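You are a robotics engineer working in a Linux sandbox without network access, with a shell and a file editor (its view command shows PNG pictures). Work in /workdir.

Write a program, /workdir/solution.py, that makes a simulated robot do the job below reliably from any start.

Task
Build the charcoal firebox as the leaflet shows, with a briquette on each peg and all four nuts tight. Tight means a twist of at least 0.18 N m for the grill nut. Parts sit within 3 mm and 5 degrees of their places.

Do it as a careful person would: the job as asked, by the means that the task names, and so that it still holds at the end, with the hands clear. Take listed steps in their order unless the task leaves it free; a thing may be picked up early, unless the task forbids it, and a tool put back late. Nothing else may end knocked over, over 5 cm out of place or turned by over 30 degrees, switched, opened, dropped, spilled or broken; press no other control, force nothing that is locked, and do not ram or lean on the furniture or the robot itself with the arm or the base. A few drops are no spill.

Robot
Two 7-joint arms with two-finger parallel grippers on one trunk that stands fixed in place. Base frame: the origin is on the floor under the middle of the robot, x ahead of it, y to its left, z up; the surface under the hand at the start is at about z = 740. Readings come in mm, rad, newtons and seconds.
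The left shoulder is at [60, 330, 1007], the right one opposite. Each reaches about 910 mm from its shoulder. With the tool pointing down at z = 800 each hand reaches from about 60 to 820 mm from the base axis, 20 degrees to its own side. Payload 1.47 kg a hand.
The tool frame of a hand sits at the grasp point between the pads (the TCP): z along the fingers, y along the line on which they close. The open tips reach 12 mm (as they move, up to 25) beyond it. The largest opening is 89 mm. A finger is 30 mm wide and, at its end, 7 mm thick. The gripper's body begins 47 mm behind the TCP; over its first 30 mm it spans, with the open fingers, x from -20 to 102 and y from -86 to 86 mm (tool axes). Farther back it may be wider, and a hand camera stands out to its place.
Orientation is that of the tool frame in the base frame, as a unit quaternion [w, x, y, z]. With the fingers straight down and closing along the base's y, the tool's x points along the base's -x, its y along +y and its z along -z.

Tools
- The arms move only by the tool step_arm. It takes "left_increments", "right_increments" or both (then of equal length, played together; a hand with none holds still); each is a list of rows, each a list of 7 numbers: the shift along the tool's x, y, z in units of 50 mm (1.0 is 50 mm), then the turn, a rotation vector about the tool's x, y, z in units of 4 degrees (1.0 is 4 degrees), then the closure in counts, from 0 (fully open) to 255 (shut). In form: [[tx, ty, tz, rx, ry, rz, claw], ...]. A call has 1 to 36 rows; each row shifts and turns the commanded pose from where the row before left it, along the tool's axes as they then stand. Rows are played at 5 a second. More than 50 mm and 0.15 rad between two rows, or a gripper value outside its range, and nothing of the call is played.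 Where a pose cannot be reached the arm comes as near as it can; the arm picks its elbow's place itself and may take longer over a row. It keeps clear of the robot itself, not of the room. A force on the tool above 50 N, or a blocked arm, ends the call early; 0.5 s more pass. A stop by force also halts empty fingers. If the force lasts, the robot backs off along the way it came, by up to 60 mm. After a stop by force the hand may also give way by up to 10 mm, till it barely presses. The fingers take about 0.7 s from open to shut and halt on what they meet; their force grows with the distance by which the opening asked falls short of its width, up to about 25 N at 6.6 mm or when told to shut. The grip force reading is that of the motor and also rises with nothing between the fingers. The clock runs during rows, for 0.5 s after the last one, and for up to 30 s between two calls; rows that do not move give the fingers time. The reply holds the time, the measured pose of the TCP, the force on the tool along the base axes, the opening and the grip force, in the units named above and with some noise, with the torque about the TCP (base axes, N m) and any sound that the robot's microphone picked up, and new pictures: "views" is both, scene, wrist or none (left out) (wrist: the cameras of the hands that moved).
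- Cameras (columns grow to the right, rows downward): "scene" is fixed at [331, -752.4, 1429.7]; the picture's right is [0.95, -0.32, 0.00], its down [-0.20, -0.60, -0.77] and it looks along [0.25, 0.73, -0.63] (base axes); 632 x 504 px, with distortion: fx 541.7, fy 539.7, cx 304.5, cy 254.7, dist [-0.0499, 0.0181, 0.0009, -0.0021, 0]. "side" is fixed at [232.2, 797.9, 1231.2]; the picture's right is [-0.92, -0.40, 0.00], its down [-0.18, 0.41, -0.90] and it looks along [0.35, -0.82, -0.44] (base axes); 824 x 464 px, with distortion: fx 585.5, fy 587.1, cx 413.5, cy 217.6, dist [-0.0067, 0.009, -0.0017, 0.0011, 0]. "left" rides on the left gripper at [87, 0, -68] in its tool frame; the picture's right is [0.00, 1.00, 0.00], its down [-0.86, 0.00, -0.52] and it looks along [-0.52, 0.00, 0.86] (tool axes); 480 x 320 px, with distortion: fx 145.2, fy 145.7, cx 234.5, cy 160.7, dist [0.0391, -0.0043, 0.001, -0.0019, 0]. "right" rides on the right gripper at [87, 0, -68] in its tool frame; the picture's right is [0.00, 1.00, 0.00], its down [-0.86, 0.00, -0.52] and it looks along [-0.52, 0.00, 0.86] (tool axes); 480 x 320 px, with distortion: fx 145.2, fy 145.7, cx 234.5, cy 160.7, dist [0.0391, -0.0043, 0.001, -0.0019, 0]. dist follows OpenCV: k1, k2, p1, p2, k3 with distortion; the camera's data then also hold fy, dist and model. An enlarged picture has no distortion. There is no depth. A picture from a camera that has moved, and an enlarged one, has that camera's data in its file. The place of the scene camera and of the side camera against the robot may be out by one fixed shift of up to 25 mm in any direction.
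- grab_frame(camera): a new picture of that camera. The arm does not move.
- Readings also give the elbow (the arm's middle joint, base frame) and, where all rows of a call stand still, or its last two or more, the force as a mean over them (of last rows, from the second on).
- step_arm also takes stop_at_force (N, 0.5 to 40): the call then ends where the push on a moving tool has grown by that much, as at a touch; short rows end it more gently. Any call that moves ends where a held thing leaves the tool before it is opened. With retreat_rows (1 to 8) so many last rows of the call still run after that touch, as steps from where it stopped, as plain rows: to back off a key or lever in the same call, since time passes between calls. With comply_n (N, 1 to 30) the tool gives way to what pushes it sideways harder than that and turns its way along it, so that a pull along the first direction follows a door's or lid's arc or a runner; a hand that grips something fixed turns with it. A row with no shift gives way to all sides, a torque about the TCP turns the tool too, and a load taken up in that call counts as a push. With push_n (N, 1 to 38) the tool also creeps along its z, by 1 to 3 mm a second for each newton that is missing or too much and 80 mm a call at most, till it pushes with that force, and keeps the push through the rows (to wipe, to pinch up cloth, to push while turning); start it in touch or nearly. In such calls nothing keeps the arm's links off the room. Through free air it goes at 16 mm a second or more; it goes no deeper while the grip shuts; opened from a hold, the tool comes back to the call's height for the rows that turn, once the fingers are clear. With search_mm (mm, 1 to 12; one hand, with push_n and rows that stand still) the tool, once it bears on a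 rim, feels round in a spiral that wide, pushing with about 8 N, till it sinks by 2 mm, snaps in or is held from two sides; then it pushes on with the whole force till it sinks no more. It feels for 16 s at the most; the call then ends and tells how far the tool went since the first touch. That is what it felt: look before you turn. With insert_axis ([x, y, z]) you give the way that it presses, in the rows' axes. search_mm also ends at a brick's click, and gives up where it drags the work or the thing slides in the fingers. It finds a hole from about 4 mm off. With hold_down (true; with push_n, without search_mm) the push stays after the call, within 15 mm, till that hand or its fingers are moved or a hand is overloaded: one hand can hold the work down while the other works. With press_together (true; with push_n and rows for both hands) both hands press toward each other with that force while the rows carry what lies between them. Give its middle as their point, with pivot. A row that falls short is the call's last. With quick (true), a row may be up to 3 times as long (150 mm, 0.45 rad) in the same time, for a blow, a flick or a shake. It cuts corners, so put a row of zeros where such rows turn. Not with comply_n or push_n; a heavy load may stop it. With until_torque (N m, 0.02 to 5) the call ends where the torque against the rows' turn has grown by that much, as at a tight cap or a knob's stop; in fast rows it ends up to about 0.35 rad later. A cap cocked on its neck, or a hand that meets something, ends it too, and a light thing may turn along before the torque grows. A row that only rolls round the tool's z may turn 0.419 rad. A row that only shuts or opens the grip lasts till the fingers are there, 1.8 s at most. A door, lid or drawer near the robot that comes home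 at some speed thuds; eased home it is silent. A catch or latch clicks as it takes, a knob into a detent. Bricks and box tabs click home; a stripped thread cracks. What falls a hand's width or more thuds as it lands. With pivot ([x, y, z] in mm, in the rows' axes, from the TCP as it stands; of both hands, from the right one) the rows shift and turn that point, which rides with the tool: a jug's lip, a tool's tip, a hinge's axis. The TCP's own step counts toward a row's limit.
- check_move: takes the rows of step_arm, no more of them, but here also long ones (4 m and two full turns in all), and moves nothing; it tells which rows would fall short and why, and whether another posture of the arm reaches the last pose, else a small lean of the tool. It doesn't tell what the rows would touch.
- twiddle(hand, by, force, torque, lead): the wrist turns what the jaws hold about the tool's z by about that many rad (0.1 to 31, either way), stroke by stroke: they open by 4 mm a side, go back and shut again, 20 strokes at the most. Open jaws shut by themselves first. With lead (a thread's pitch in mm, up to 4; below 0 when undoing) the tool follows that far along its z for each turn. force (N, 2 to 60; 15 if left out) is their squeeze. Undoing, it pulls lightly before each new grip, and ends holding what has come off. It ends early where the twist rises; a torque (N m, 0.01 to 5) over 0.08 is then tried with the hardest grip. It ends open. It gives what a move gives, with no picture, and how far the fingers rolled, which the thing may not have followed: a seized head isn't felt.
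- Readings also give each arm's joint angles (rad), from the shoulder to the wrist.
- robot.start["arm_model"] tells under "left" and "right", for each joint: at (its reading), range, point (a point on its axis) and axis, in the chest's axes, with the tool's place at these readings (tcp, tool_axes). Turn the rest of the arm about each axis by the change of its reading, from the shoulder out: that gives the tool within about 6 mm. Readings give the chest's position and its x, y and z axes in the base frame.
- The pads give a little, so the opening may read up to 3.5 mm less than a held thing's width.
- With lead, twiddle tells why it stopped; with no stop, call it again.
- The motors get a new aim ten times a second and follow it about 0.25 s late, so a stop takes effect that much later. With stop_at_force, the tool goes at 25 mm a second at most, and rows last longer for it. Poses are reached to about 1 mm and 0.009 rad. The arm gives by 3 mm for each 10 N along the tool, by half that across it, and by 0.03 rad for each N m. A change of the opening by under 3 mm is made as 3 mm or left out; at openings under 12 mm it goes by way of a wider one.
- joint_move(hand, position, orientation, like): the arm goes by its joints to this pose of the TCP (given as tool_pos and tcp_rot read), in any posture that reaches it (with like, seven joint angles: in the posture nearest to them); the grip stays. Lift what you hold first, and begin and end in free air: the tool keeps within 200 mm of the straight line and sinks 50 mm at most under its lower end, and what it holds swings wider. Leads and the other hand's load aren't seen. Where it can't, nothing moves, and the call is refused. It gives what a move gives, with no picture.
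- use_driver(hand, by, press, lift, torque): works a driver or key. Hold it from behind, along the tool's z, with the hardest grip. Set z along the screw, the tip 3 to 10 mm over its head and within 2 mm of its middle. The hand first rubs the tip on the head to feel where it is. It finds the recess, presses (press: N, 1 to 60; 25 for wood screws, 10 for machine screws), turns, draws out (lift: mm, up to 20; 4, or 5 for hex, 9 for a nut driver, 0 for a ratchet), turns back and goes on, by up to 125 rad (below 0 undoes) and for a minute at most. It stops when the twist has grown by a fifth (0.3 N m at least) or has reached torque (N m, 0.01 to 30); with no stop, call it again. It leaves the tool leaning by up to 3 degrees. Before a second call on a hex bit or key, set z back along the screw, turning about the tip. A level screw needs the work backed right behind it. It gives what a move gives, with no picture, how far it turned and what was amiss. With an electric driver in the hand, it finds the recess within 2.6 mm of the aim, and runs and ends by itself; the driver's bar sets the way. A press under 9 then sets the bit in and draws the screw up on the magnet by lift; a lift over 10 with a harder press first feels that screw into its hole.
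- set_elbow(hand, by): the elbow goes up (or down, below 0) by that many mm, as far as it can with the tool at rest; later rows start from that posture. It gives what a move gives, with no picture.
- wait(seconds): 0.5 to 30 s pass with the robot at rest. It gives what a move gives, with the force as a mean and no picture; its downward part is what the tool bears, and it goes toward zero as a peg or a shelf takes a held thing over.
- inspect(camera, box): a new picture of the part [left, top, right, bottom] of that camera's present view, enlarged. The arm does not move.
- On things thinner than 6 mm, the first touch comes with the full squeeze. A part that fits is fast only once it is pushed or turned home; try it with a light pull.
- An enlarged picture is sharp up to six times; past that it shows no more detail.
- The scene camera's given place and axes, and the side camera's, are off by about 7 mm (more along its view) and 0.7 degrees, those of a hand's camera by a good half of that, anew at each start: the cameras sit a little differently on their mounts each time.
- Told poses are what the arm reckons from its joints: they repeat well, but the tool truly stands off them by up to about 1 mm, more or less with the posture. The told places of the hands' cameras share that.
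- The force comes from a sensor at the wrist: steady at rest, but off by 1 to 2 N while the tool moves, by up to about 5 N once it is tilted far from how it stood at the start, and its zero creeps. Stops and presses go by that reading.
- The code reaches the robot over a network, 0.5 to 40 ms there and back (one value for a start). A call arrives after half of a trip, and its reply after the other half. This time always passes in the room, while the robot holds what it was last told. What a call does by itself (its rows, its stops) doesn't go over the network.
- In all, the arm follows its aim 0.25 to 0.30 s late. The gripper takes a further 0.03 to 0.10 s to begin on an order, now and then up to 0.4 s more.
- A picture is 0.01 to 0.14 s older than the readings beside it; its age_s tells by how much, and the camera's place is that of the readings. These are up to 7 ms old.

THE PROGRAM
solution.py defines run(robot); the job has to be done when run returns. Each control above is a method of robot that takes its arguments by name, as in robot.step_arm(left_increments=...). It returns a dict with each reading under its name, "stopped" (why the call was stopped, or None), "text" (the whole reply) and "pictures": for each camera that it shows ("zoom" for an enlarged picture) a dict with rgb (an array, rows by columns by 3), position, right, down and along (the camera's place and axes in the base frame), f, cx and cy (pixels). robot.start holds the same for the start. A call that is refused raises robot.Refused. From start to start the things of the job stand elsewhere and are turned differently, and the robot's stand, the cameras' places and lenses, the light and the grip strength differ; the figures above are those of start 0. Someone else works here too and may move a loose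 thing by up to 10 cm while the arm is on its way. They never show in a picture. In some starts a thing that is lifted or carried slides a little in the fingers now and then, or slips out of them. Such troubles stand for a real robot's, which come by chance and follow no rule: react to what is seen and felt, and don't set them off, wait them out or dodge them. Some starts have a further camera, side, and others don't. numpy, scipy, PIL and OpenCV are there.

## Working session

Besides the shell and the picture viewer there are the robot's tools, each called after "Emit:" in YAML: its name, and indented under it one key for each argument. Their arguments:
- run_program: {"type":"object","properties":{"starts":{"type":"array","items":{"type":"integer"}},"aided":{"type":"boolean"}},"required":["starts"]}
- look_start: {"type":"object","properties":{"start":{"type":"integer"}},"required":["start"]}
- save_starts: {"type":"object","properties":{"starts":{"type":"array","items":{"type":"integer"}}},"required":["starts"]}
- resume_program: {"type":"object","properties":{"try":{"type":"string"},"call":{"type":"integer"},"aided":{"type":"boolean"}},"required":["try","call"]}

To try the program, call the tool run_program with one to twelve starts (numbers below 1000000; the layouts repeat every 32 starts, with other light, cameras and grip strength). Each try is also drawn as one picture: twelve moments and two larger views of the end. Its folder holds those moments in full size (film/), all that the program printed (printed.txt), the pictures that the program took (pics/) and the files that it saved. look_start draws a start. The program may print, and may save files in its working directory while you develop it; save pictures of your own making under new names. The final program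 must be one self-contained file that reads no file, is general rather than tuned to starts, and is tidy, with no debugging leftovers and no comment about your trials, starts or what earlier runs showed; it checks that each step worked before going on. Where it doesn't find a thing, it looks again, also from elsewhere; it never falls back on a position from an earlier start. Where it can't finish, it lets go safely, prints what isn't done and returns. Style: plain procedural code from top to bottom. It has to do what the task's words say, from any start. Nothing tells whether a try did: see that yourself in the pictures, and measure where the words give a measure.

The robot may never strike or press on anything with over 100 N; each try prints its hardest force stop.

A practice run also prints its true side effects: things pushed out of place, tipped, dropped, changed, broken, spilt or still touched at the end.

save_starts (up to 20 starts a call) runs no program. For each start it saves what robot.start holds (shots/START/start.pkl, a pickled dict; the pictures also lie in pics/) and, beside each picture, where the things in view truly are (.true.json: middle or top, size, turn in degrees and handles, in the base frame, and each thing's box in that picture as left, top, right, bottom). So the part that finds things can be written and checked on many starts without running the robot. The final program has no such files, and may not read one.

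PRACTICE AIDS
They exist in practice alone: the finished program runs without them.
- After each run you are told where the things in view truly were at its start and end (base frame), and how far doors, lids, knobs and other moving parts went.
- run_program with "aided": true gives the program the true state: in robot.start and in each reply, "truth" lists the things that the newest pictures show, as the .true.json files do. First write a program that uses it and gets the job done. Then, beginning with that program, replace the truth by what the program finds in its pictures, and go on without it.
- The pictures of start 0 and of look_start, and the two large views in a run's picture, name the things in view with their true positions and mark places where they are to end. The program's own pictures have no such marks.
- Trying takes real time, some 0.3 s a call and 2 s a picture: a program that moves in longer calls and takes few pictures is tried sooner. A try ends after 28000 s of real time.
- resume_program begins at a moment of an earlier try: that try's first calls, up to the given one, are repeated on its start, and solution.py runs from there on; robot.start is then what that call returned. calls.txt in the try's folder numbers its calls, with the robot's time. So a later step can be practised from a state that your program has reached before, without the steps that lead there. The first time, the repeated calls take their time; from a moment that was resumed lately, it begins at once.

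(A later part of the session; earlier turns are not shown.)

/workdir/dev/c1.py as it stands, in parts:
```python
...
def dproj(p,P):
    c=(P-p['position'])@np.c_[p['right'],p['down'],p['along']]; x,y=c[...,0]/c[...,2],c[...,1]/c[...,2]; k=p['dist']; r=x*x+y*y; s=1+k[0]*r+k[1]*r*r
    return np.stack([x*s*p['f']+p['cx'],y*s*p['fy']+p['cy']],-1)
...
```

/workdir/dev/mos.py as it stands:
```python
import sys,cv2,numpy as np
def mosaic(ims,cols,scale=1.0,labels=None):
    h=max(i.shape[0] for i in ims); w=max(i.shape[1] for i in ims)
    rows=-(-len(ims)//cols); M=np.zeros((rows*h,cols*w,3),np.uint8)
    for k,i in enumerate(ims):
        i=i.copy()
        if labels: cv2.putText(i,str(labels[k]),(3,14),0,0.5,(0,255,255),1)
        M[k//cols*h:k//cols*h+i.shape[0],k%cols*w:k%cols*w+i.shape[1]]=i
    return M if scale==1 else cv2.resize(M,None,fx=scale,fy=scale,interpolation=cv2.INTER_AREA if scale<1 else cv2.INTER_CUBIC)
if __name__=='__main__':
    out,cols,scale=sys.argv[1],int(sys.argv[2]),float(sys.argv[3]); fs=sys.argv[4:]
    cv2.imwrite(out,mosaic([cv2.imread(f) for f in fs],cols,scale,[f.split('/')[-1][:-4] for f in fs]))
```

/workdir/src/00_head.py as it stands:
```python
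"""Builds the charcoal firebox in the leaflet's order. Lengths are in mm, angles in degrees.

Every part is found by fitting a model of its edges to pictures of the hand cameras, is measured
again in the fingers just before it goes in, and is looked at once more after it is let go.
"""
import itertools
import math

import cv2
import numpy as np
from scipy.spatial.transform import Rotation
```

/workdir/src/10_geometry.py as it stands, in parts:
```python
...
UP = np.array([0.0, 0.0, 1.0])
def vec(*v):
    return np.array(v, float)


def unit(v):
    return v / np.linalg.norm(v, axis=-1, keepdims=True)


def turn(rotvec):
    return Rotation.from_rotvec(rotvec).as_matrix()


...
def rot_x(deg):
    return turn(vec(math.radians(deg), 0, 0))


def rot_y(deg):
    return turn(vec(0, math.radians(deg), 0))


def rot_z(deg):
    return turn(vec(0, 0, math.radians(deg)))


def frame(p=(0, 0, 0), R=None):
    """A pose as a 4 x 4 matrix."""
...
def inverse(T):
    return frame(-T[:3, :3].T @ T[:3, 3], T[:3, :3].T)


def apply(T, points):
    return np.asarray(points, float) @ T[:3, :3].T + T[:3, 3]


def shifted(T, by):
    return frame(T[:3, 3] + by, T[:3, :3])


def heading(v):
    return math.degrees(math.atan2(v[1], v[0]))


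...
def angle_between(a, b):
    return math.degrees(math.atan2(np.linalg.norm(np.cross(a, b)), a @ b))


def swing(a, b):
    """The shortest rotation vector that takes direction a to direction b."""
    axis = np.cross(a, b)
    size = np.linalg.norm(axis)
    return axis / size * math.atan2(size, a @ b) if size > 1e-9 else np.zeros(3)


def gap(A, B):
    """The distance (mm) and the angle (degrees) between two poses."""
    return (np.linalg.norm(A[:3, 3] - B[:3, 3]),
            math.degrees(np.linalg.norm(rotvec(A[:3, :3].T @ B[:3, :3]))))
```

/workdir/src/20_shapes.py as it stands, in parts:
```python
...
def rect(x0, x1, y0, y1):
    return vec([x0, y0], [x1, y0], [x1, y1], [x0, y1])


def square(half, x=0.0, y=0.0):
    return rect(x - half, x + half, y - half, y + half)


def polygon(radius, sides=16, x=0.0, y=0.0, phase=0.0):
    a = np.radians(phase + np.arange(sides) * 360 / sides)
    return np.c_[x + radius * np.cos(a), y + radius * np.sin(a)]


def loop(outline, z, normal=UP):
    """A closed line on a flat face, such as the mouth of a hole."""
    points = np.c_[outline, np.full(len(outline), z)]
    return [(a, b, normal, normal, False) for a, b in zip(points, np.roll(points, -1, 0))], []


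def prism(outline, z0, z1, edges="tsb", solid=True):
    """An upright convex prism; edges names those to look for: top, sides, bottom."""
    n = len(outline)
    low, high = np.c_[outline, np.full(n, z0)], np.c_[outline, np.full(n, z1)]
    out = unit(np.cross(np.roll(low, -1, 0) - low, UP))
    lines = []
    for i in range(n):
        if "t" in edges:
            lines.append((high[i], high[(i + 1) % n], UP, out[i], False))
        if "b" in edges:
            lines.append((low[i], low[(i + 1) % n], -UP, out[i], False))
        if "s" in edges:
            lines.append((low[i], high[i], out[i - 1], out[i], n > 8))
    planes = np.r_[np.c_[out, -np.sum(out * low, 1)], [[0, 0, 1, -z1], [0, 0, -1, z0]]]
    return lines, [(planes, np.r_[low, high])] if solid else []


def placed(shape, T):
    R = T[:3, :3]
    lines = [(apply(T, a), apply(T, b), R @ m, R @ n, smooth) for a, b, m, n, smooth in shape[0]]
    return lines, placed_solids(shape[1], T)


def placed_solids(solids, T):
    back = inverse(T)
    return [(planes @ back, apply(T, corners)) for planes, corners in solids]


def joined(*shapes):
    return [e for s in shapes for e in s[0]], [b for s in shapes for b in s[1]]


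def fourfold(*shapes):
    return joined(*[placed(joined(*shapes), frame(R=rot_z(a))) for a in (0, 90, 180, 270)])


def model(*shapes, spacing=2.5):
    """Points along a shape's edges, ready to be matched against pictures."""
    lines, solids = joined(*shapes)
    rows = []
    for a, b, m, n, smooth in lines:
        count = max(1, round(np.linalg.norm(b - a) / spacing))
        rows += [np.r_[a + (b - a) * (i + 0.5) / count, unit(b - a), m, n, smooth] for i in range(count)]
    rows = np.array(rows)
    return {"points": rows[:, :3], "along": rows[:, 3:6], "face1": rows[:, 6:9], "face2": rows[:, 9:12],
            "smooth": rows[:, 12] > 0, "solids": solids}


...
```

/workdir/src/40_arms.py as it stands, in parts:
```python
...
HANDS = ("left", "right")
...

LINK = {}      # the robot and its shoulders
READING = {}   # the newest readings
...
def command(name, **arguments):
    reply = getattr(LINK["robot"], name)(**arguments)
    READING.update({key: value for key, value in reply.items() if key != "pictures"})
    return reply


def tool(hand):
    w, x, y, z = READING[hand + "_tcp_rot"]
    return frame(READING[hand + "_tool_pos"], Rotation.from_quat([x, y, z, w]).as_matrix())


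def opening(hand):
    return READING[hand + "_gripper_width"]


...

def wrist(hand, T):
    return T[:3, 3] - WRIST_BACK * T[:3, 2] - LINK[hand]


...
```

View /workdir/pics/a.png

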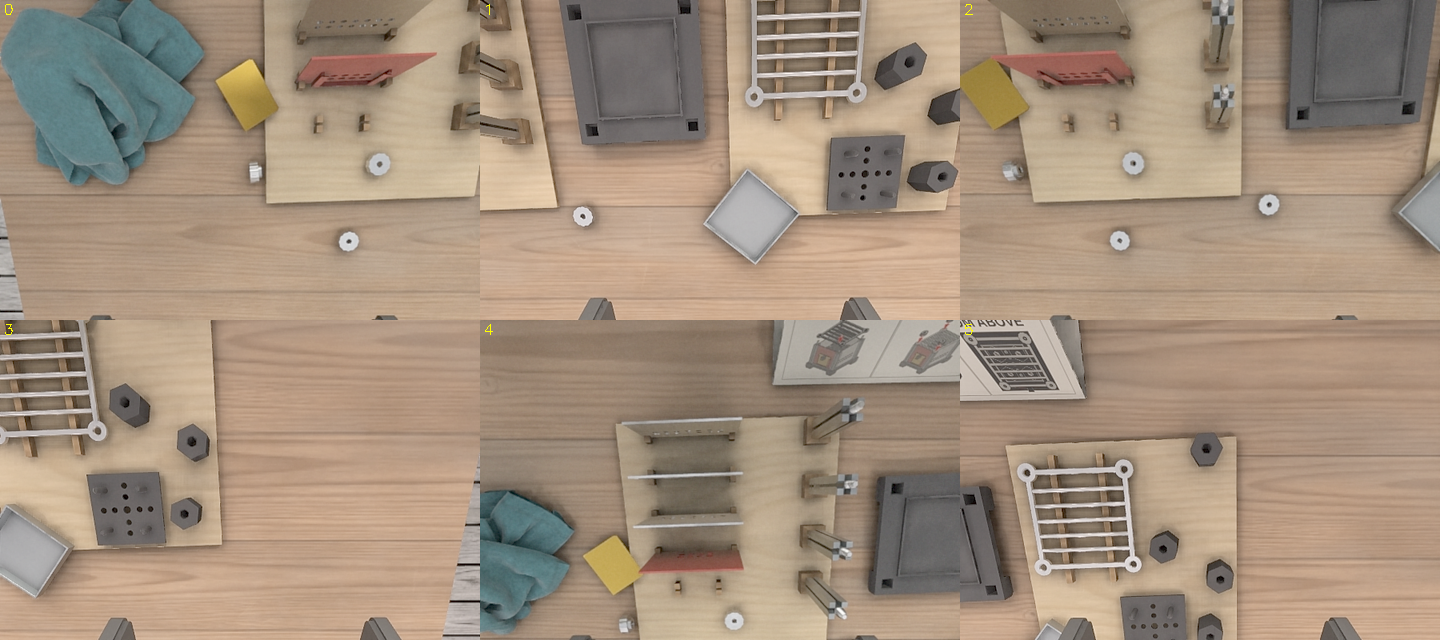

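```bash
cd /workdir/dev && python g5.py && python -c "
import cv2
a=cv2.imread('/workdir/pics/a.png'); print(a.shape); cv2.imwrite('/workdir/pics/b.png',a[640:])"
```

```text
hearth rms px 0.40 n 2455 w 0.42 b=17.52 f=44.54
nut rms px 0.35 n 134 w 0.44 ox=430.93 oy=-21.75(0.5) oz=983.98 oa=-48.30(0.6) ob=-1.06(0.5) k=4.10 c=8.18 i=4.25
panel rms px 0.27 n 907 w 0.67 ox=720.11 oy=305.28 oz=747.17 oa=-0.14 ob=-1.64 oc=-89.97 h0=21.44(0.3) h1=27.43(0.3) hr=0.22 hs=12.28
panel rms px 0.26 n 907 w 0.67 ox=720.10 oy=305.27 oz=747.17 oa=-0.15 ob=-1.64 oc=-89.97 h0=21.37(0.3) h1=27.42 hr=0.07 hs=12.18
rack rms px 0.34 n 718 w 0.54 ox=576.56 oy=305.61 oc=-90.05 a=23.54 b=30.26 i=1.49 o=8.91 h=15.45
holder rms px 0.27 n 340 w 0.56 ox=579.74 oy=155.95 oc=-0.01 a=13.99 h=15.75
(1060, 1920, 3)
```

View /workdir/pics/a.png

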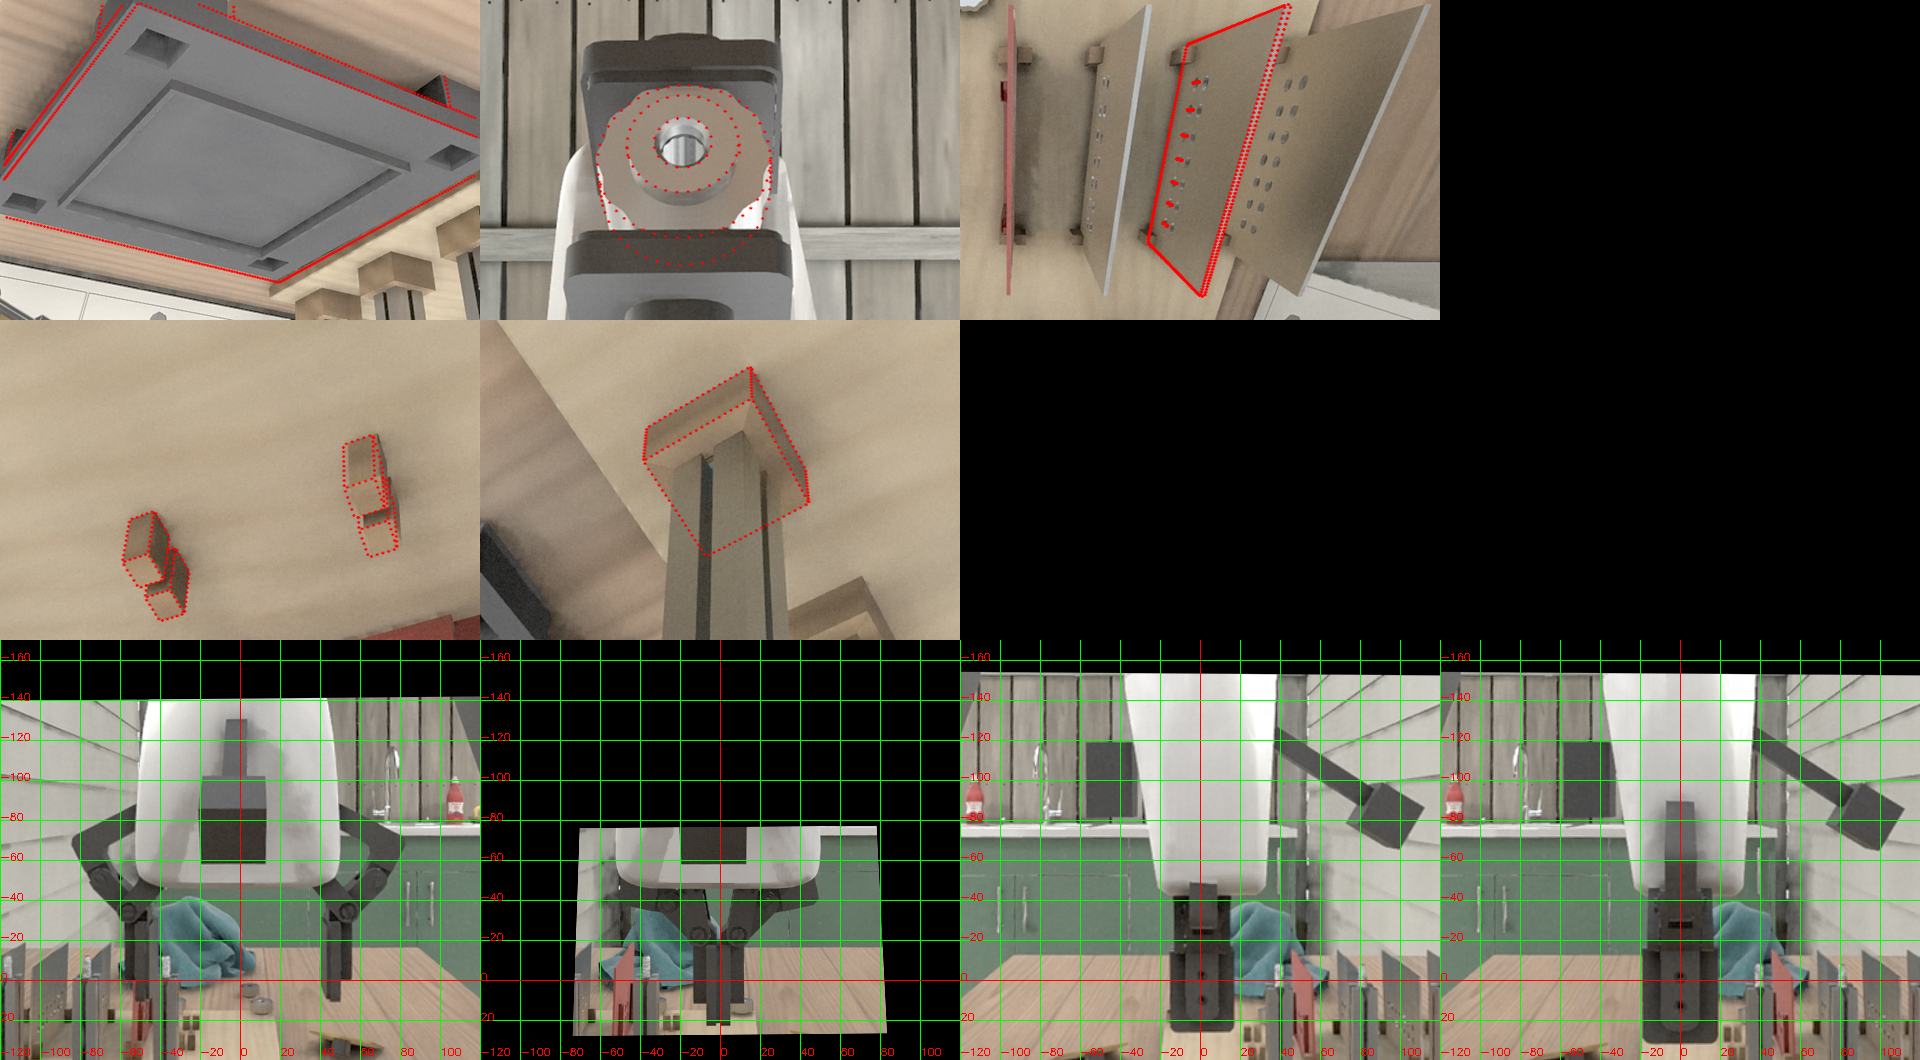

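```bash
cd /workdir && python - <<'EOF'
import re
s=open('src/20_shapes.py').read()
i=s.index('def model(')
s=s[:i]
s=s.replace('''def prism(outline''','''def stroke(a, b, normal):
    """A straight line on a flat face."""
    return [(vec(*a), vec(*b), vec(*normal), vec(*normal), False)], []


def prism(outline''')
s=s.replace('''def joined(''','''def plate(outline, y0, y1, edges="tsb"):
    """A prism whose outline lies in the x-z plane."""
    return placed(prism(outline, -y1, -y0, edges), frame(R=rot_x(90)))


def joined(''')
s+='''def twofold(*shapes):
    return joined(*shapes, placed(joined(*shapes), frame(R=rot_z(180))))


def edge_points(lines, spacing):
    """One row for each point along the edges: place, direction, both normals, outline only."""
    rows = []
    for a, b, m, n, smooth in lines:
        count = max(1, round(np.linalg.norm(b - a) / spacing))
        rows += [np.r_[a + (b - a) * (i + 0.5) / count, unit(b - a), m, n, smooth] for i in range(count)]
    return np.array(rows).reshape(-1, 13)


def stacked(solids):
    """All planes of the solids in one array, and where those of each solid begin."""
    return (np.concatenate([planes for planes, _ in solids]),
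            np.cumsum([0] + [len(planes) for planes, _ in solids[:-1]]))


def corners_of(solids):
    return np.concatenate([corners for _, corners in solids])


def distances(points, solids):
    """How far each point lies outside the nearest solid (below 0: inside)."""
    planes, starts = stacked(solids)
    return np.maximum.reduceat(points @ planes[:, :3].T + planes[:, 3], starts, 1).min(1)


def hidden(points, eye, solids):
    """Which points lie behind one of the solids, seen from the eye."""
    if not solids or not len(points):
        return np.zeros(len(points), bool)
    planes, starts = stacked(solids)
    start = points @ planes[:, :3].T + planes[:, 3] + 0.15
    slope = planes[:, :3] @ eye + planes[:, 3] + 0.15 - start
    cross = -start / np.where(np.abs(slope) < 1e-9, 1e-9, slope)
    enter = np.maximum.reduceat(np.where(slope < -1e-9, cross, 0), starts, 1).clip(0)
    leave = np.minimum.reduceat(np.where(slope < -1e-9, 1, cross), starts, 1).clip(None, 1)
    return (enter < leave).any(1)


'''
open('src/20_shapes.py','w').write(s)
EOF
cat > src/30_parts.py <<'EOF'
# ---------------------------------------------------------------- the parts
# Each part's own frame has z up as it is built in, its origin under its middle, its front to -y.

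TABLE = 740.0
HALF_TURN = [frame(R=rot_z(a)) for a in (0, 180)]
QUARTER_TURNS = [frame(R=rot_z(a)) for a in (0, 90, 180, 270)]
SIXTH_TURNS = [frame(R=rot_z(a)) @ over for over in (frame(), frame((0, 0, 40), rot_y(180)))
               for a in range(0, 360, 60)]
ANY_TURN = [frame(R=rot_z(a)) for a in range(0, 360, 15)]


def kind(*shapes, colour=None, alike=(frame(),), spacing=2.0):
    lines, solids = joined(*shapes)
    corners = corners_of(solids)
    middle = (corners.min(0) + corners.max(0)) / 2
    return {"edges": edge_points(lines, spacing), "solids": solids, "corners": corners, "middle": middle,
            "radius": np.linalg.norm(corners - middle, axis=1).max(), "colour": colour, "alike": alike}


def chamfered(half, height, cut):
    return vec([cut - half, 0], [half - cut, 0], [half, cut], [half, height], [-half, height], [-half, cut])


def round_bar(y):
    return placed(prism(polygon(2.6, 12), -57, 57, "s"), frame((0, y, 2.5), rot_y(90)))


def vent(x, z):
    return placed(joined(loop(polygon(4.2, 12, x, z), 1), loop(polygon(4.2, 12, x, z), -1, -UP)),
                  frame(R=rot_x(90)))


def rail(side):
    return joined(prism(rect(*sorted((27.8 * side, 36 * side)), -6, -4), 2, 48, "ts"),
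                  prism(rect(*sorted((32.7 * side, 36 * side)), -4, -1), 2, 48, "t"))


SHEET = plate(chamfered(55.5, 88, 1.5), -1, 1)
KINDS = {
    "hearth": kind(prism(square(75), 17.5, 26), prism(square(75), 0, 17.5, ""),
                   loop(square(49.6), 26), loop(square(49.6), 30), loop(square(47.3), 30),
                   fourfold(prism(rect(47.3, 49.6, -49.6, 49.6), 26, 30, ""), loop(square(7, 60, 60), 26)),
                   colour="dark", alike=QUARTER_TURNS, spacing=3.0),
    "ash pan": kind(prism(square(45), 0, 16, solid=False), loop(square(43), 16), loop(square(43), 2),
                    prism(square(45), 0, 2, ""), fourfold(prism(rect(43, 45, -45, 45), 0, 16, "")),
                    colour="light", alike=QUARTER_TURNS, spacing=3.0),
    "grate": kind(prism(square(45), 7, 11), loop(polygon(4.8, 12), 11),
                  fourfold(prism(polygon(4, 10, 25, 25), 11, 37, "s"), prism(square(3, 39, 39), 0, 7, ""),
                           loop(polygon(3.8, 10, 16, 0), 11), loop(polygon(3.8, 10, 30, 0), 11)),
                  colour="dark", alike=QUARTER_TURNS, spacing=2.5),
    "briquette": kind(prism(polygon(19, 6, phase=90), 0, 40), loop(polygon(5.7, 6, phase=90), 40),
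                      loop(polygon(5.7, 6, phase=90), 0, -UP), colour="dark", alike=SIXTH_TURNS),
    "post": kind(prism(square(9), 14, 104, "sb"), prism(square(5), 0, 14, "sb"),
                 prism(polygon(3, 10), 104, 120, "s"), loop(polygon(2, 8), 120),
                 fourfold(loop(rect(3.35, 9, 3.35, 9), 104), stroke((9, 1.5, 14), (9, 1.5, 100), (1, 0, 0)),
                          stroke((9, -1.5, 14), (9, -1.5, 100), (1, 0, 0))),
                 colour="light", alike=QUARTER_TURNS, spacing=2.5),
    "side panel": kind(SHEET, colour="light", alike=HALF_TURN, spacing=2.5),
    "front panel": kind(SHEET, rail(-1), rail(1), prism(rect(-36, 36, -6, -1), 2, 6),
                        *[vent(x, z) for x in (-18, -6, 6, 18) for z in (18, 30)], colour="red", spacing=2.5),
    "slide": kind(plate(chamfered(32, 50, 2), -1, 1), prism(rect(-7, 7, -17, -1), 36, 50), colour="yellow"),
    "grill": kind(fourfold(prism(polygon(11.2, 16, 60, 60), 0, 4.4, "tb"), loop(polygon(5, 12, 60, 60), 4.4),
                           prism(rect(57.1, 62.9, -49, 49), 0, 4.4, "tb")),
                  *[round_bar(y) for y in (-38, -19, 0, 19, 38)], colour="light", alike=HALF_TURN, spacing=4.0),
    "nut": kind(prism(polygon(12.8, 16), 4, 12), prism(polygon(8.2, 12), 0, 4, "sb"), loop(polygon(3.6, 10), 12),
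                loop(polygon(4.2, 10), 0, -UP), colour="light", alike=ANY_TURN, spacing=1.7),
}

CORNERS = [(60, 60), (-60, 60), (60, -60), (-60, -60)]
STEPS = ([("ash pan", frame((0, 0, 26))), ("grate", frame((0, 0, 35)))]
         + [("briquette", frame((x * 25 / 60, y * 25 / 60, 46))) for x, y in CORNERS]
         + [("post", frame((x, y, 12))) for x, y in CORNERS]
         + [("side panel", frame(R=rot_z(a)) @ frame((0, -60, 26))) for a in (180, 90, 270)]
         + [("front panel", frame((0, -60, 26))), ("slide", frame((0, -62.5, 32))), ("grill", frame((0, 0, 116)))]
         + [("nut", frame((x, y, 120.4))) for x, y in CORNERS])

THINGS = []    # all that is known to stand on the table


def thing(name, pose):
    return {"name": name, "pose": pose, **KINDS[name]}


def centre(part):
    return apply(part["pose"], part["middle"])


def solids_of(parts):
    return [solid for part in parts for solid in placed_solids(part["solids"], part["pose"])]


def without(parts, *left_out):
    return [part for part in parts if not any(part is other for other in left_out)]


def nearest_alike(part, pose, T):
    """Of the poses in which the part looks as it does at pose, the one nearest to T."""
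    return min((pose @ S for S in part["alike"]), key=lambda P: gap(P, T)[1])


EOF
cat > src/50_vision.py <<'EOF'
# ---------------------------------------------------------------- pictures

CAMERA = frame((87, 0, -68), np.array([[0, -0.8572, -0.515], [1, 0, 0], [0, -0.515, 0.8572]]))
MOUNT = {hand: frame() for hand in HANDS}   # how each camera truly sits, against its told place


def photo(hand, box):
    picture = dict(command("inspect", camera=hand, box=[int(round(b)) for b in box])["pictures"]["zoom"])
    axes = Rotation.from_matrix(np.c_[picture["right"], picture["down"], picture["along"]]).as_matrix()
    picture.update(hand=hand, told=frame(picture["position"], axes), shift=np.zeros(3),
                   hands=[s for h in HANDS for s in placed_solids(screen(opening(h)), tool(h))])
    return developed(picture)


def developed(picture):
    picture["soft"] = cv2.GaussianBlur(np.sqrt(picture["rgb"].astype(np.float32) / 255), (0, 0), 0.8)
    picture["maps"] = {}
    return picture


def photo_of(hand, points, margin=12.0):
    """An enlarged picture that just holds these points."""
    lens = LINK["robot"].start["pictures"][hand]
    seen = apply(inverse(tool(hand) @ CAMERA @ MOUNT[hand]), points)
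    depth = seen[:, 2:].clip(20)
    slopes, pad = seen[:, :2] / depth, margin / depth
    size = vec(*lens["rgb"].shape[1::-1])
    low = ((slopes - pad).min(0) * lens["f"] + (lens["cx"], lens["cy"])).clip(0, size)
    high = ((slopes + pad).max(0) * lens["f"] + (lens["cx"], lens["cy"])).clip(0, size)
    half = size / 2 * np.clip(((high - low) / size).max(), 1 / 6, 1)
    middle = ((low + high) / 2).clip(half, size - half)
    return photo(hand, [*(middle - half), *(middle + half)])


def camera(picture):
    return shifted(picture["told"] @ MOUNT[picture["hand"]], picture["shift"])


def pixels(picture, seen):
    """Where points, given in the camera's frame, show in the picture."""
    return seen[..., :2] / seen[..., 2:].clip(1) * picture["f"] + (picture["cx"], picture["cy"])


def project(picture, points):
    return pixels(picture, apply(inverse(camera(picture)), points))


def inside(picture, uv, border=3):
    height, width = picture["rgb"].shape[:2]
    return (uv[..., 0] > border) & (uv[..., 0] < width - 1 - border) & \
           (uv[..., 1] > border) & (uv[..., 1] < height - 1 - border)


def in_the_way(eye, part, others):
    """Those of the others that may hide some of the part."""
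    ray = centre(part) - eye
    near = []
    for other in others:
        share = np.clip((centre(other) - eye) @ ray / (ray @ ray), 0, 1)
        if np.linalg.norm(eye + share * ray - centre(other)) < other["radius"] + share * part["radius"]:
            near.append(other)
    return near


def visible_edges(part, picture, blockers, every=1):
    """The points of the part's edges that the picture shows, and the edges' directions there."""
    T, edges, eye = part["pose"], part["edges"], camera(picture)[:3, 3]
    own_eye = apply(inverse(T), eye)
    rays = unit(own_eye - edges[:, :3])
    facing = np.sum(edges[:, 6:9] * rays, 1) > 0, np.sum(edges[:, 9:12] * rays, 1) > 0
    shown = np.where(edges[:, 12] > 0, facing[0] ^ facing[1], facing[0] | facing[1])
    edges = edges[shown & (np.abs(np.sum(edges[:, 3:6] * rays, 1)) < 0.985)][::every]
    edges = edges[inside(picture, project(picture, apply(T, edges[:, :3])))]
    edges = edges[~hidden(edges[:, :3], own_eye, part["solids"])]
    return edges[~hidden(apply(T, edges[:, :3]), eye, blockers)]


def blockers_of(part, picture, parts=()):
    others = in_the_way(camera(picture)[:3, 3], part, without(THINGS, part, *parts) + without(parts, part))
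    return picture["hands"] + solids_of(others)


def outline(part, picture, edges):
    """Edge points in the camera's frame, their pixels, and the pixel directions across the edges."""
    T = inverse(camera(picture)) @ part["pose"]
    seen = apply(T, edges[:, :3])
    uv = pixels(picture, seen)
    along = unit(pixels(picture, apply(T, edges[:, :3] + 0.1 * edges[:, 3:6])) - uv)
    return seen, uv, along[:, ::-1] * (-1, 1)


def nearest_edges(picture, uv, across, reach):
    """How far (pixels) the likeliest edge lies from each point, and how much it counts."""
    steps = np.linspace(-2.5 * reach, 2.5 * reach, max(15, int(5 * reach) | 1))
    contrast = 0
    for aside, sign in itertools.product((-2, 0, 2), (-1, 1)):
        at = (uv + aside * across[:, ::-1] * (1, -1))[:, None] + (steps[:, None] + 0.7 * sign) * across[:, None]
        contrast += sign / 3 * cv2.remap(picture["soft"], at.astype(np.float32), None, cv2.INTER_LINEAR,
                                         borderMode=cv2.BORDER_REPLICATE)
    size = np.linalg.norm(contrast, axis=2)
    before, here, after = size[:, :-2], size[:, 1:-1], size[:, 2:]
    worth = (here >= before) * (here > after) * (here > 0.008) * here / (here + 0.03) \
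        * np.exp(-0.5 * (steps[1:-1] / reach) ** 2)
    best = np.arange(len(uv)), worth.argmax(1)
    fine = 0.5 * (before - after)[best] / np.minimum((before - 2 * here + after)[best], -1e-9)
    return steps[1:-1][best[1]] + fine.clip(-1, 1) * (steps[1] - steps[0]), worth[best]


def doubt(shift, twist, axes=np.eye(3)):
    """The weight of a guessed pose that may be out by so many mm and degrees along these axes."""
    weight = np.zeros((6, 6))
    weight[:3, :3] = axes @ np.diag(np.broadcast_to(shift, 3) ** -2.0) @ axes.T
    weight[3:, 3:] = axes @ np.diag(np.radians(np.broadcast_to(twist, 3)) ** -2.0) @ axes.T
    return weight


def fit(parts, doubts, pictures, reaches=(4, 2.5, 1.5, 1, 1), loose=0.5, mounts=False):
    """Moves the parts till their edges lie on those in the pictures.

    Each camera may stand off its told place by about loose mm; with mounts, the way that the
    cameras sit on the hands is fitted too.
    """
    first_shift, first_mount = 6 * len(parts), 6 * len(parts) + 3 * len(pictures)
    prior = block_diag(*doubts, *[np.eye(3) / s ** 2 for s in np.broadcast_to(loose, len(pictures))],
                       *[doubt(8, 0.8) if mounts else doubt(1e-4, 1e-4)] * 2)
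    moved = np.zeros(len(prior))
    for picture in pictures:
        picture["shift"] = np.zeros(3)
    for reach in reaches:
        slopes, misses, worths = [np.zeros((0, len(prior)))], [np.zeros(0)], [np.zeros(0)]
        for (i, part), (k, picture) in itertools.product(enumerate(parts), enumerate(pictures)):
            edges = visible_edges(part, picture, blockers_of(part, picture, parts))
            if len(edges) < 6:
                continue
            seen, uv, across = outline(part, picture, edges)
            miss, worth = nearest_edges(picture, uv, across, reach)
            pull = np.c_[across, -np.sum(across * seen[:, :2], 1) / seen[:, 2]] * picture["f"] / seen[:, 2:]
            push = pull @ camera(picture)[:3, :3].T
            mount = first_mount + 6 * HANDS.index(picture["hand"])
            slope = np.zeros((len(edges), len(prior)))
            slope[:, 6 * i:6 * i + 6] = np.c_[push, np.cross(apply(part["pose"], edges[:, :3]) - centre(part), push)]
            slope[:, first_shift + 3 * k:first_shift + 3 * k + 3] = -push
            slope[:, mount:mount + 6] = -np.c_[pull, np.cross(seen, pull)]
            slopes.append(slope)
            misses.append(miss)
            worths.append(worth)
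        slope, miss, worth = np.concatenate(slopes), np.concatenate(misses), np.concatenate(worths)
        step = np.zeros(len(prior))
        for _ in range(6):
            left = miss - slope @ step
            weight = worth / (1 + (2 * left / reach) ** 2) / reach
            step += np.linalg.solve(slope.T @ (slope * weight[:, None]) + prior,
                                    slope.T @ (weight * left) - prior @ (moved + step))
        moved += step
        for i, part in enumerate(parts):
            R, pivot = turn(step[6 * i + 3:6 * i + 6]), centre(part)
            part["pose"] = frame(pivot + step[6 * i:6 * i + 3] - R @ pivot, R) @ part["pose"]
        for k, picture in enumerate(pictures):
            picture["shift"] = moved[first_shift + 3 * k:first_shift + 3 * k + 3].copy()
        for hand, change in zip(HANDS, step[first_mount:].reshape(2, 6)):
            MOUNT[hand] = MOUNT[hand] @ frame(change[:3], turn(change[3:]))


def support(part, pictures, parts=()):
    """How well the pictures bear out the part's pose, from 0 to 1."""
    worths = [np.zeros(10)]
    for picture in pictures:
        edges = visible_edges(part, picture, blockers_of(part, picture, parts))
        if len(edges):
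            worths.append(nearest_edges(picture, *outline(part, picture, edges)[1:], 1.0)[1])
    return np.concatenate(worths).mean()


def edge_map(picture, slack):
    """For eight directions, how strong an edge runs within slack pixels of each pixel."""
    if slack not in picture["maps"]:
        du, dv = (cv2.Sobel(picture["soft"], -1, *order, scale=0.18) for order in ((1, 0), (0, 1)))
        whole = np.sum(du * du + dv * dv, 2) + 1e-9
        layers = []
        for a in np.arange(8) * np.pi / 8:
            share = np.sum((du * math.cos(a) + dv * math.sin(a)) ** 2, 2) / whole
            layer = (np.sqrt(whole) / (np.sqrt(whole) + 0.04) * share ** 4).astype(np.float32)
            layer = cv2.dilate(layer, cv2.getStructuringElement(cv2.MORPH_ELLIPSE, (2 * slack + 1,) * 2))
            layers.append(cv2.GaussianBlur(layer, (0, 0), 0.5 * slack + 0.3))
        picture["maps"][slack] = np.array(layers)
    return picture["maps"][slack]


def best_poses(part, poses, shifts, pictures, step, keep=3, most=90):
    """Tries each pose with each shift against the pictures' edges; returns the best ones."""
    blockers = [blockers_of(part, picture) for picture in pictures]
    found = []
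    for pose in poses:
        trial = dict(part, pose=pose)
        total, count = np.zeros(len(shifts)), np.full(len(shifts), 15.0)
        for picture, in_front in zip(pictures, blockers):
            edges = visible_edges(trial, picture, in_front, 1 + len(part["edges"]) // (2 * most))
            if len(edges) < 4:
                continue
            seen, _, across = outline(trial, picture, edges)
            layer = np.round(np.arctan2(across[:, 1], across[:, 0]) * 8 / np.pi).astype(int) % 8
            maps = edge_map(picture, int(np.clip(round(0.5 * step * picture["f"] / seen[:, 2].mean()), 1, 8)))
            uv = pixels(picture, seen + (shifts @ camera(picture)[:3, :3])[:, None])
            shown = inside(picture, uv)
            at = np.round(uv * shown[..., None]).astype(int)
            total += np.sum(maps[layer, at[..., 1], at[..., 0]] * shown, 1)
            count += shown.sum(1)
        best = np.argmax(total / count)
        found.append((total[best] / count[best], shifted(pose, shifts[best])))
    return [pose for _, pose in sorted(found, key=lambda pair: -pair[0])[:keep]]


def grid(step, *halves, axes=np.eye(3)):
    """Shifts on a grid that reaches so far to either side along each axis."""
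    ranges = [np.arange(-(half // step), half // step + 1) * step for half in halves]
    return np.stack(np.meshgrid(*ranges), -1).reshape(-1, 3) @ axes.T


EOF
python - <<'EOF'
s=open('/workdir/src/00_head.py').read()
s=s.replace("from scipy.spatial.transform","from scipy.linalg import block_diag\nfrom scipy.spatial.transform")
open('/workdir/src/00_head.py','w').write(s)
s=open('/workdir/src/40_arms.py').read()
s=s.replace('''def wrist(hand, T):''','''def tip_reach(width):
    """How far the fingertips stand beyond the TCP at this opening."""
    return math.sqrt(55 ** 2 - (width / 2 - 9) ** 2) - 30


def gripper(width):
    """The hand at this opening as solids in the tool's frame, the four of the fingers first."""
    half, tip = width / 2, tip_reach(width)
    knuckle = 50 + 0.8 * half
    pad = plate(vec([-16, tip - 38], [16, tip - 38], [16, tip - 2], [14, tip], [-14, tip], [-16, tip - 2]),
                half, half + 7, "")
    link = vec([half, tip - 38], [0.6 * half, -55], [0.6 * half, -82], [knuckle, -82],
               [knuckle, tip - 56 - 0.4 * half], [half + 16, tip - 39])
    return joined(twofold(pad, prism(rect(-9, 9, half + 1, half + 13), tip - 45, tip - 10, "")),
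                  twofold(placed(plate(link, -15, 15, ""), frame(R=rot_z(90)))), PALM)[1]


def screen(width):
    """What of the hand may hide things in a picture, with a little to spare."""
    return [(planes - (0, 0, 0, 0.6), corners) for planes, corners in gripper(width)[:-1]]


def wrist(hand, T):''')
s=s.replace('''LINK = {} ''','''PALM = joined(plate(vec([-39, -160], [39, -160], [25, -47], [-25, -47]), -52, 52, ""),
              prism(rect(-58, -30, -16, 16), -121, -81, ""), prism(polygon(50, 8), -300, -160, ""),
              plate(vec([30, -126], [42, -126], [113, -86], [100, -64], [72, -77]), -16, 16, ""))

LINK = {} ''')
open('/workdir/src/40_arms.py','w').write(s.rstrip('\n')+'\n\n\n')
EOF
tail -c 200 src/10_geometry.py; cat > dev/lib.py <<'EOF'
import sys,glob,pickle,json,time
sys.path.insert(0,'/workdir/dev')
from mos import mosaic
for _f in sorted(glob.glob('/workdir/src/*.py')): exec(compile(open(_f).read(),_f,'exec'))
np.set_printoptions(precision=2,suppress=True,linewidth=170)
def bright(rgb,g=0.6): return (255*(rgb[...,::-1]/255.)**g).astype(np.uint8)
def overlay(picture,parts,scale=1.0,label=None):
    im=cv2.resize(bright(picture['rgb']),None,fx=scale,fy=scale,interpolation=cv2.INTER_CUBIC)
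    for part in parts:
        if not len(part['edges']): continue
        e=visible_edges(part,picture,blockers_of(part,picture,parts))
        for u in project(picture,apply(part['pose'],e[:,:3])):
            cv2.circle(im,tuple(np.round(((u+.5)*scale-.5)*16).astype(int)),9,(0,255,0) if part['colour']=='red' else (0,0,255),-1,cv2.LINE_AA,4)
    if label: cv2.putText(im,label,(3,14),0,0.45,(0,255,255),1)
    return im
def show(ims,cols=3,out='/workdir/pics/a.png'): cv2.imwrite(out,mosaic(ims,cols))
def fmt(T): return '%s tilt %.1f yaw %.1f'%(np.round(T[:3,3],1),angle_between(T[:3,2],UP),heading((turn(-swing(UP,T[:3,2]))@T[:3,:3])[:,0]))
EOF
cd dev && python -c "
from lib import *
for k,v in KINDS.items(): print(k,len(v['edges']),len(v['solids']),v['middle'],round(v['radius']))
for w in (0,30,88):
    g=gripper(w); print([round(float((c@p[:,:3].T+p[:,3]).max()),2) for p,c in g])
"
```

```text
):
    """The distance (mm) and the angle (degrees) between two poses."""
    return (np.linalg.norm(A[:3, 3] - B[:3, 3]),
            math.degrees(np.linalg.norm(rotvec(A[:3, :3].T @ B[:3, :3]))))


hearth 884 6 [ 0.  0. 15.] 107
ash pan 492 5 [0. 0. 8.] 64
grate 788 9 [ 0.   0.  18.5] 65
briquette 272 1 [-0.  0. 20.] 28
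post 584 3 [ 0.  0. 60.] 60
side panel 324 1 [ 0.  0. 44.] 71
front panel 816 6 [ 0.  -2.5 44. ] 71
slide 318 2 [ 0. -8. 25.] 42
grill 2256 13 [-0.   0.   2.5] 96
nut 254 2 [0. 0. 6.] 14
[0.0, 0.0, 0.0, 0.0, 0.0, 0.0, 0.0, 0.0, 0.0, 0.0]
[0.0, 0.0, 0.0, 0.0, 0.0, 0.0, 0.0, 0.0, 0.0, 0.0]
[0.0, 0.0, 0.0, 0.0, 0.0, 0.0, 0.0, 0.0, 0.0, 0.0]
```

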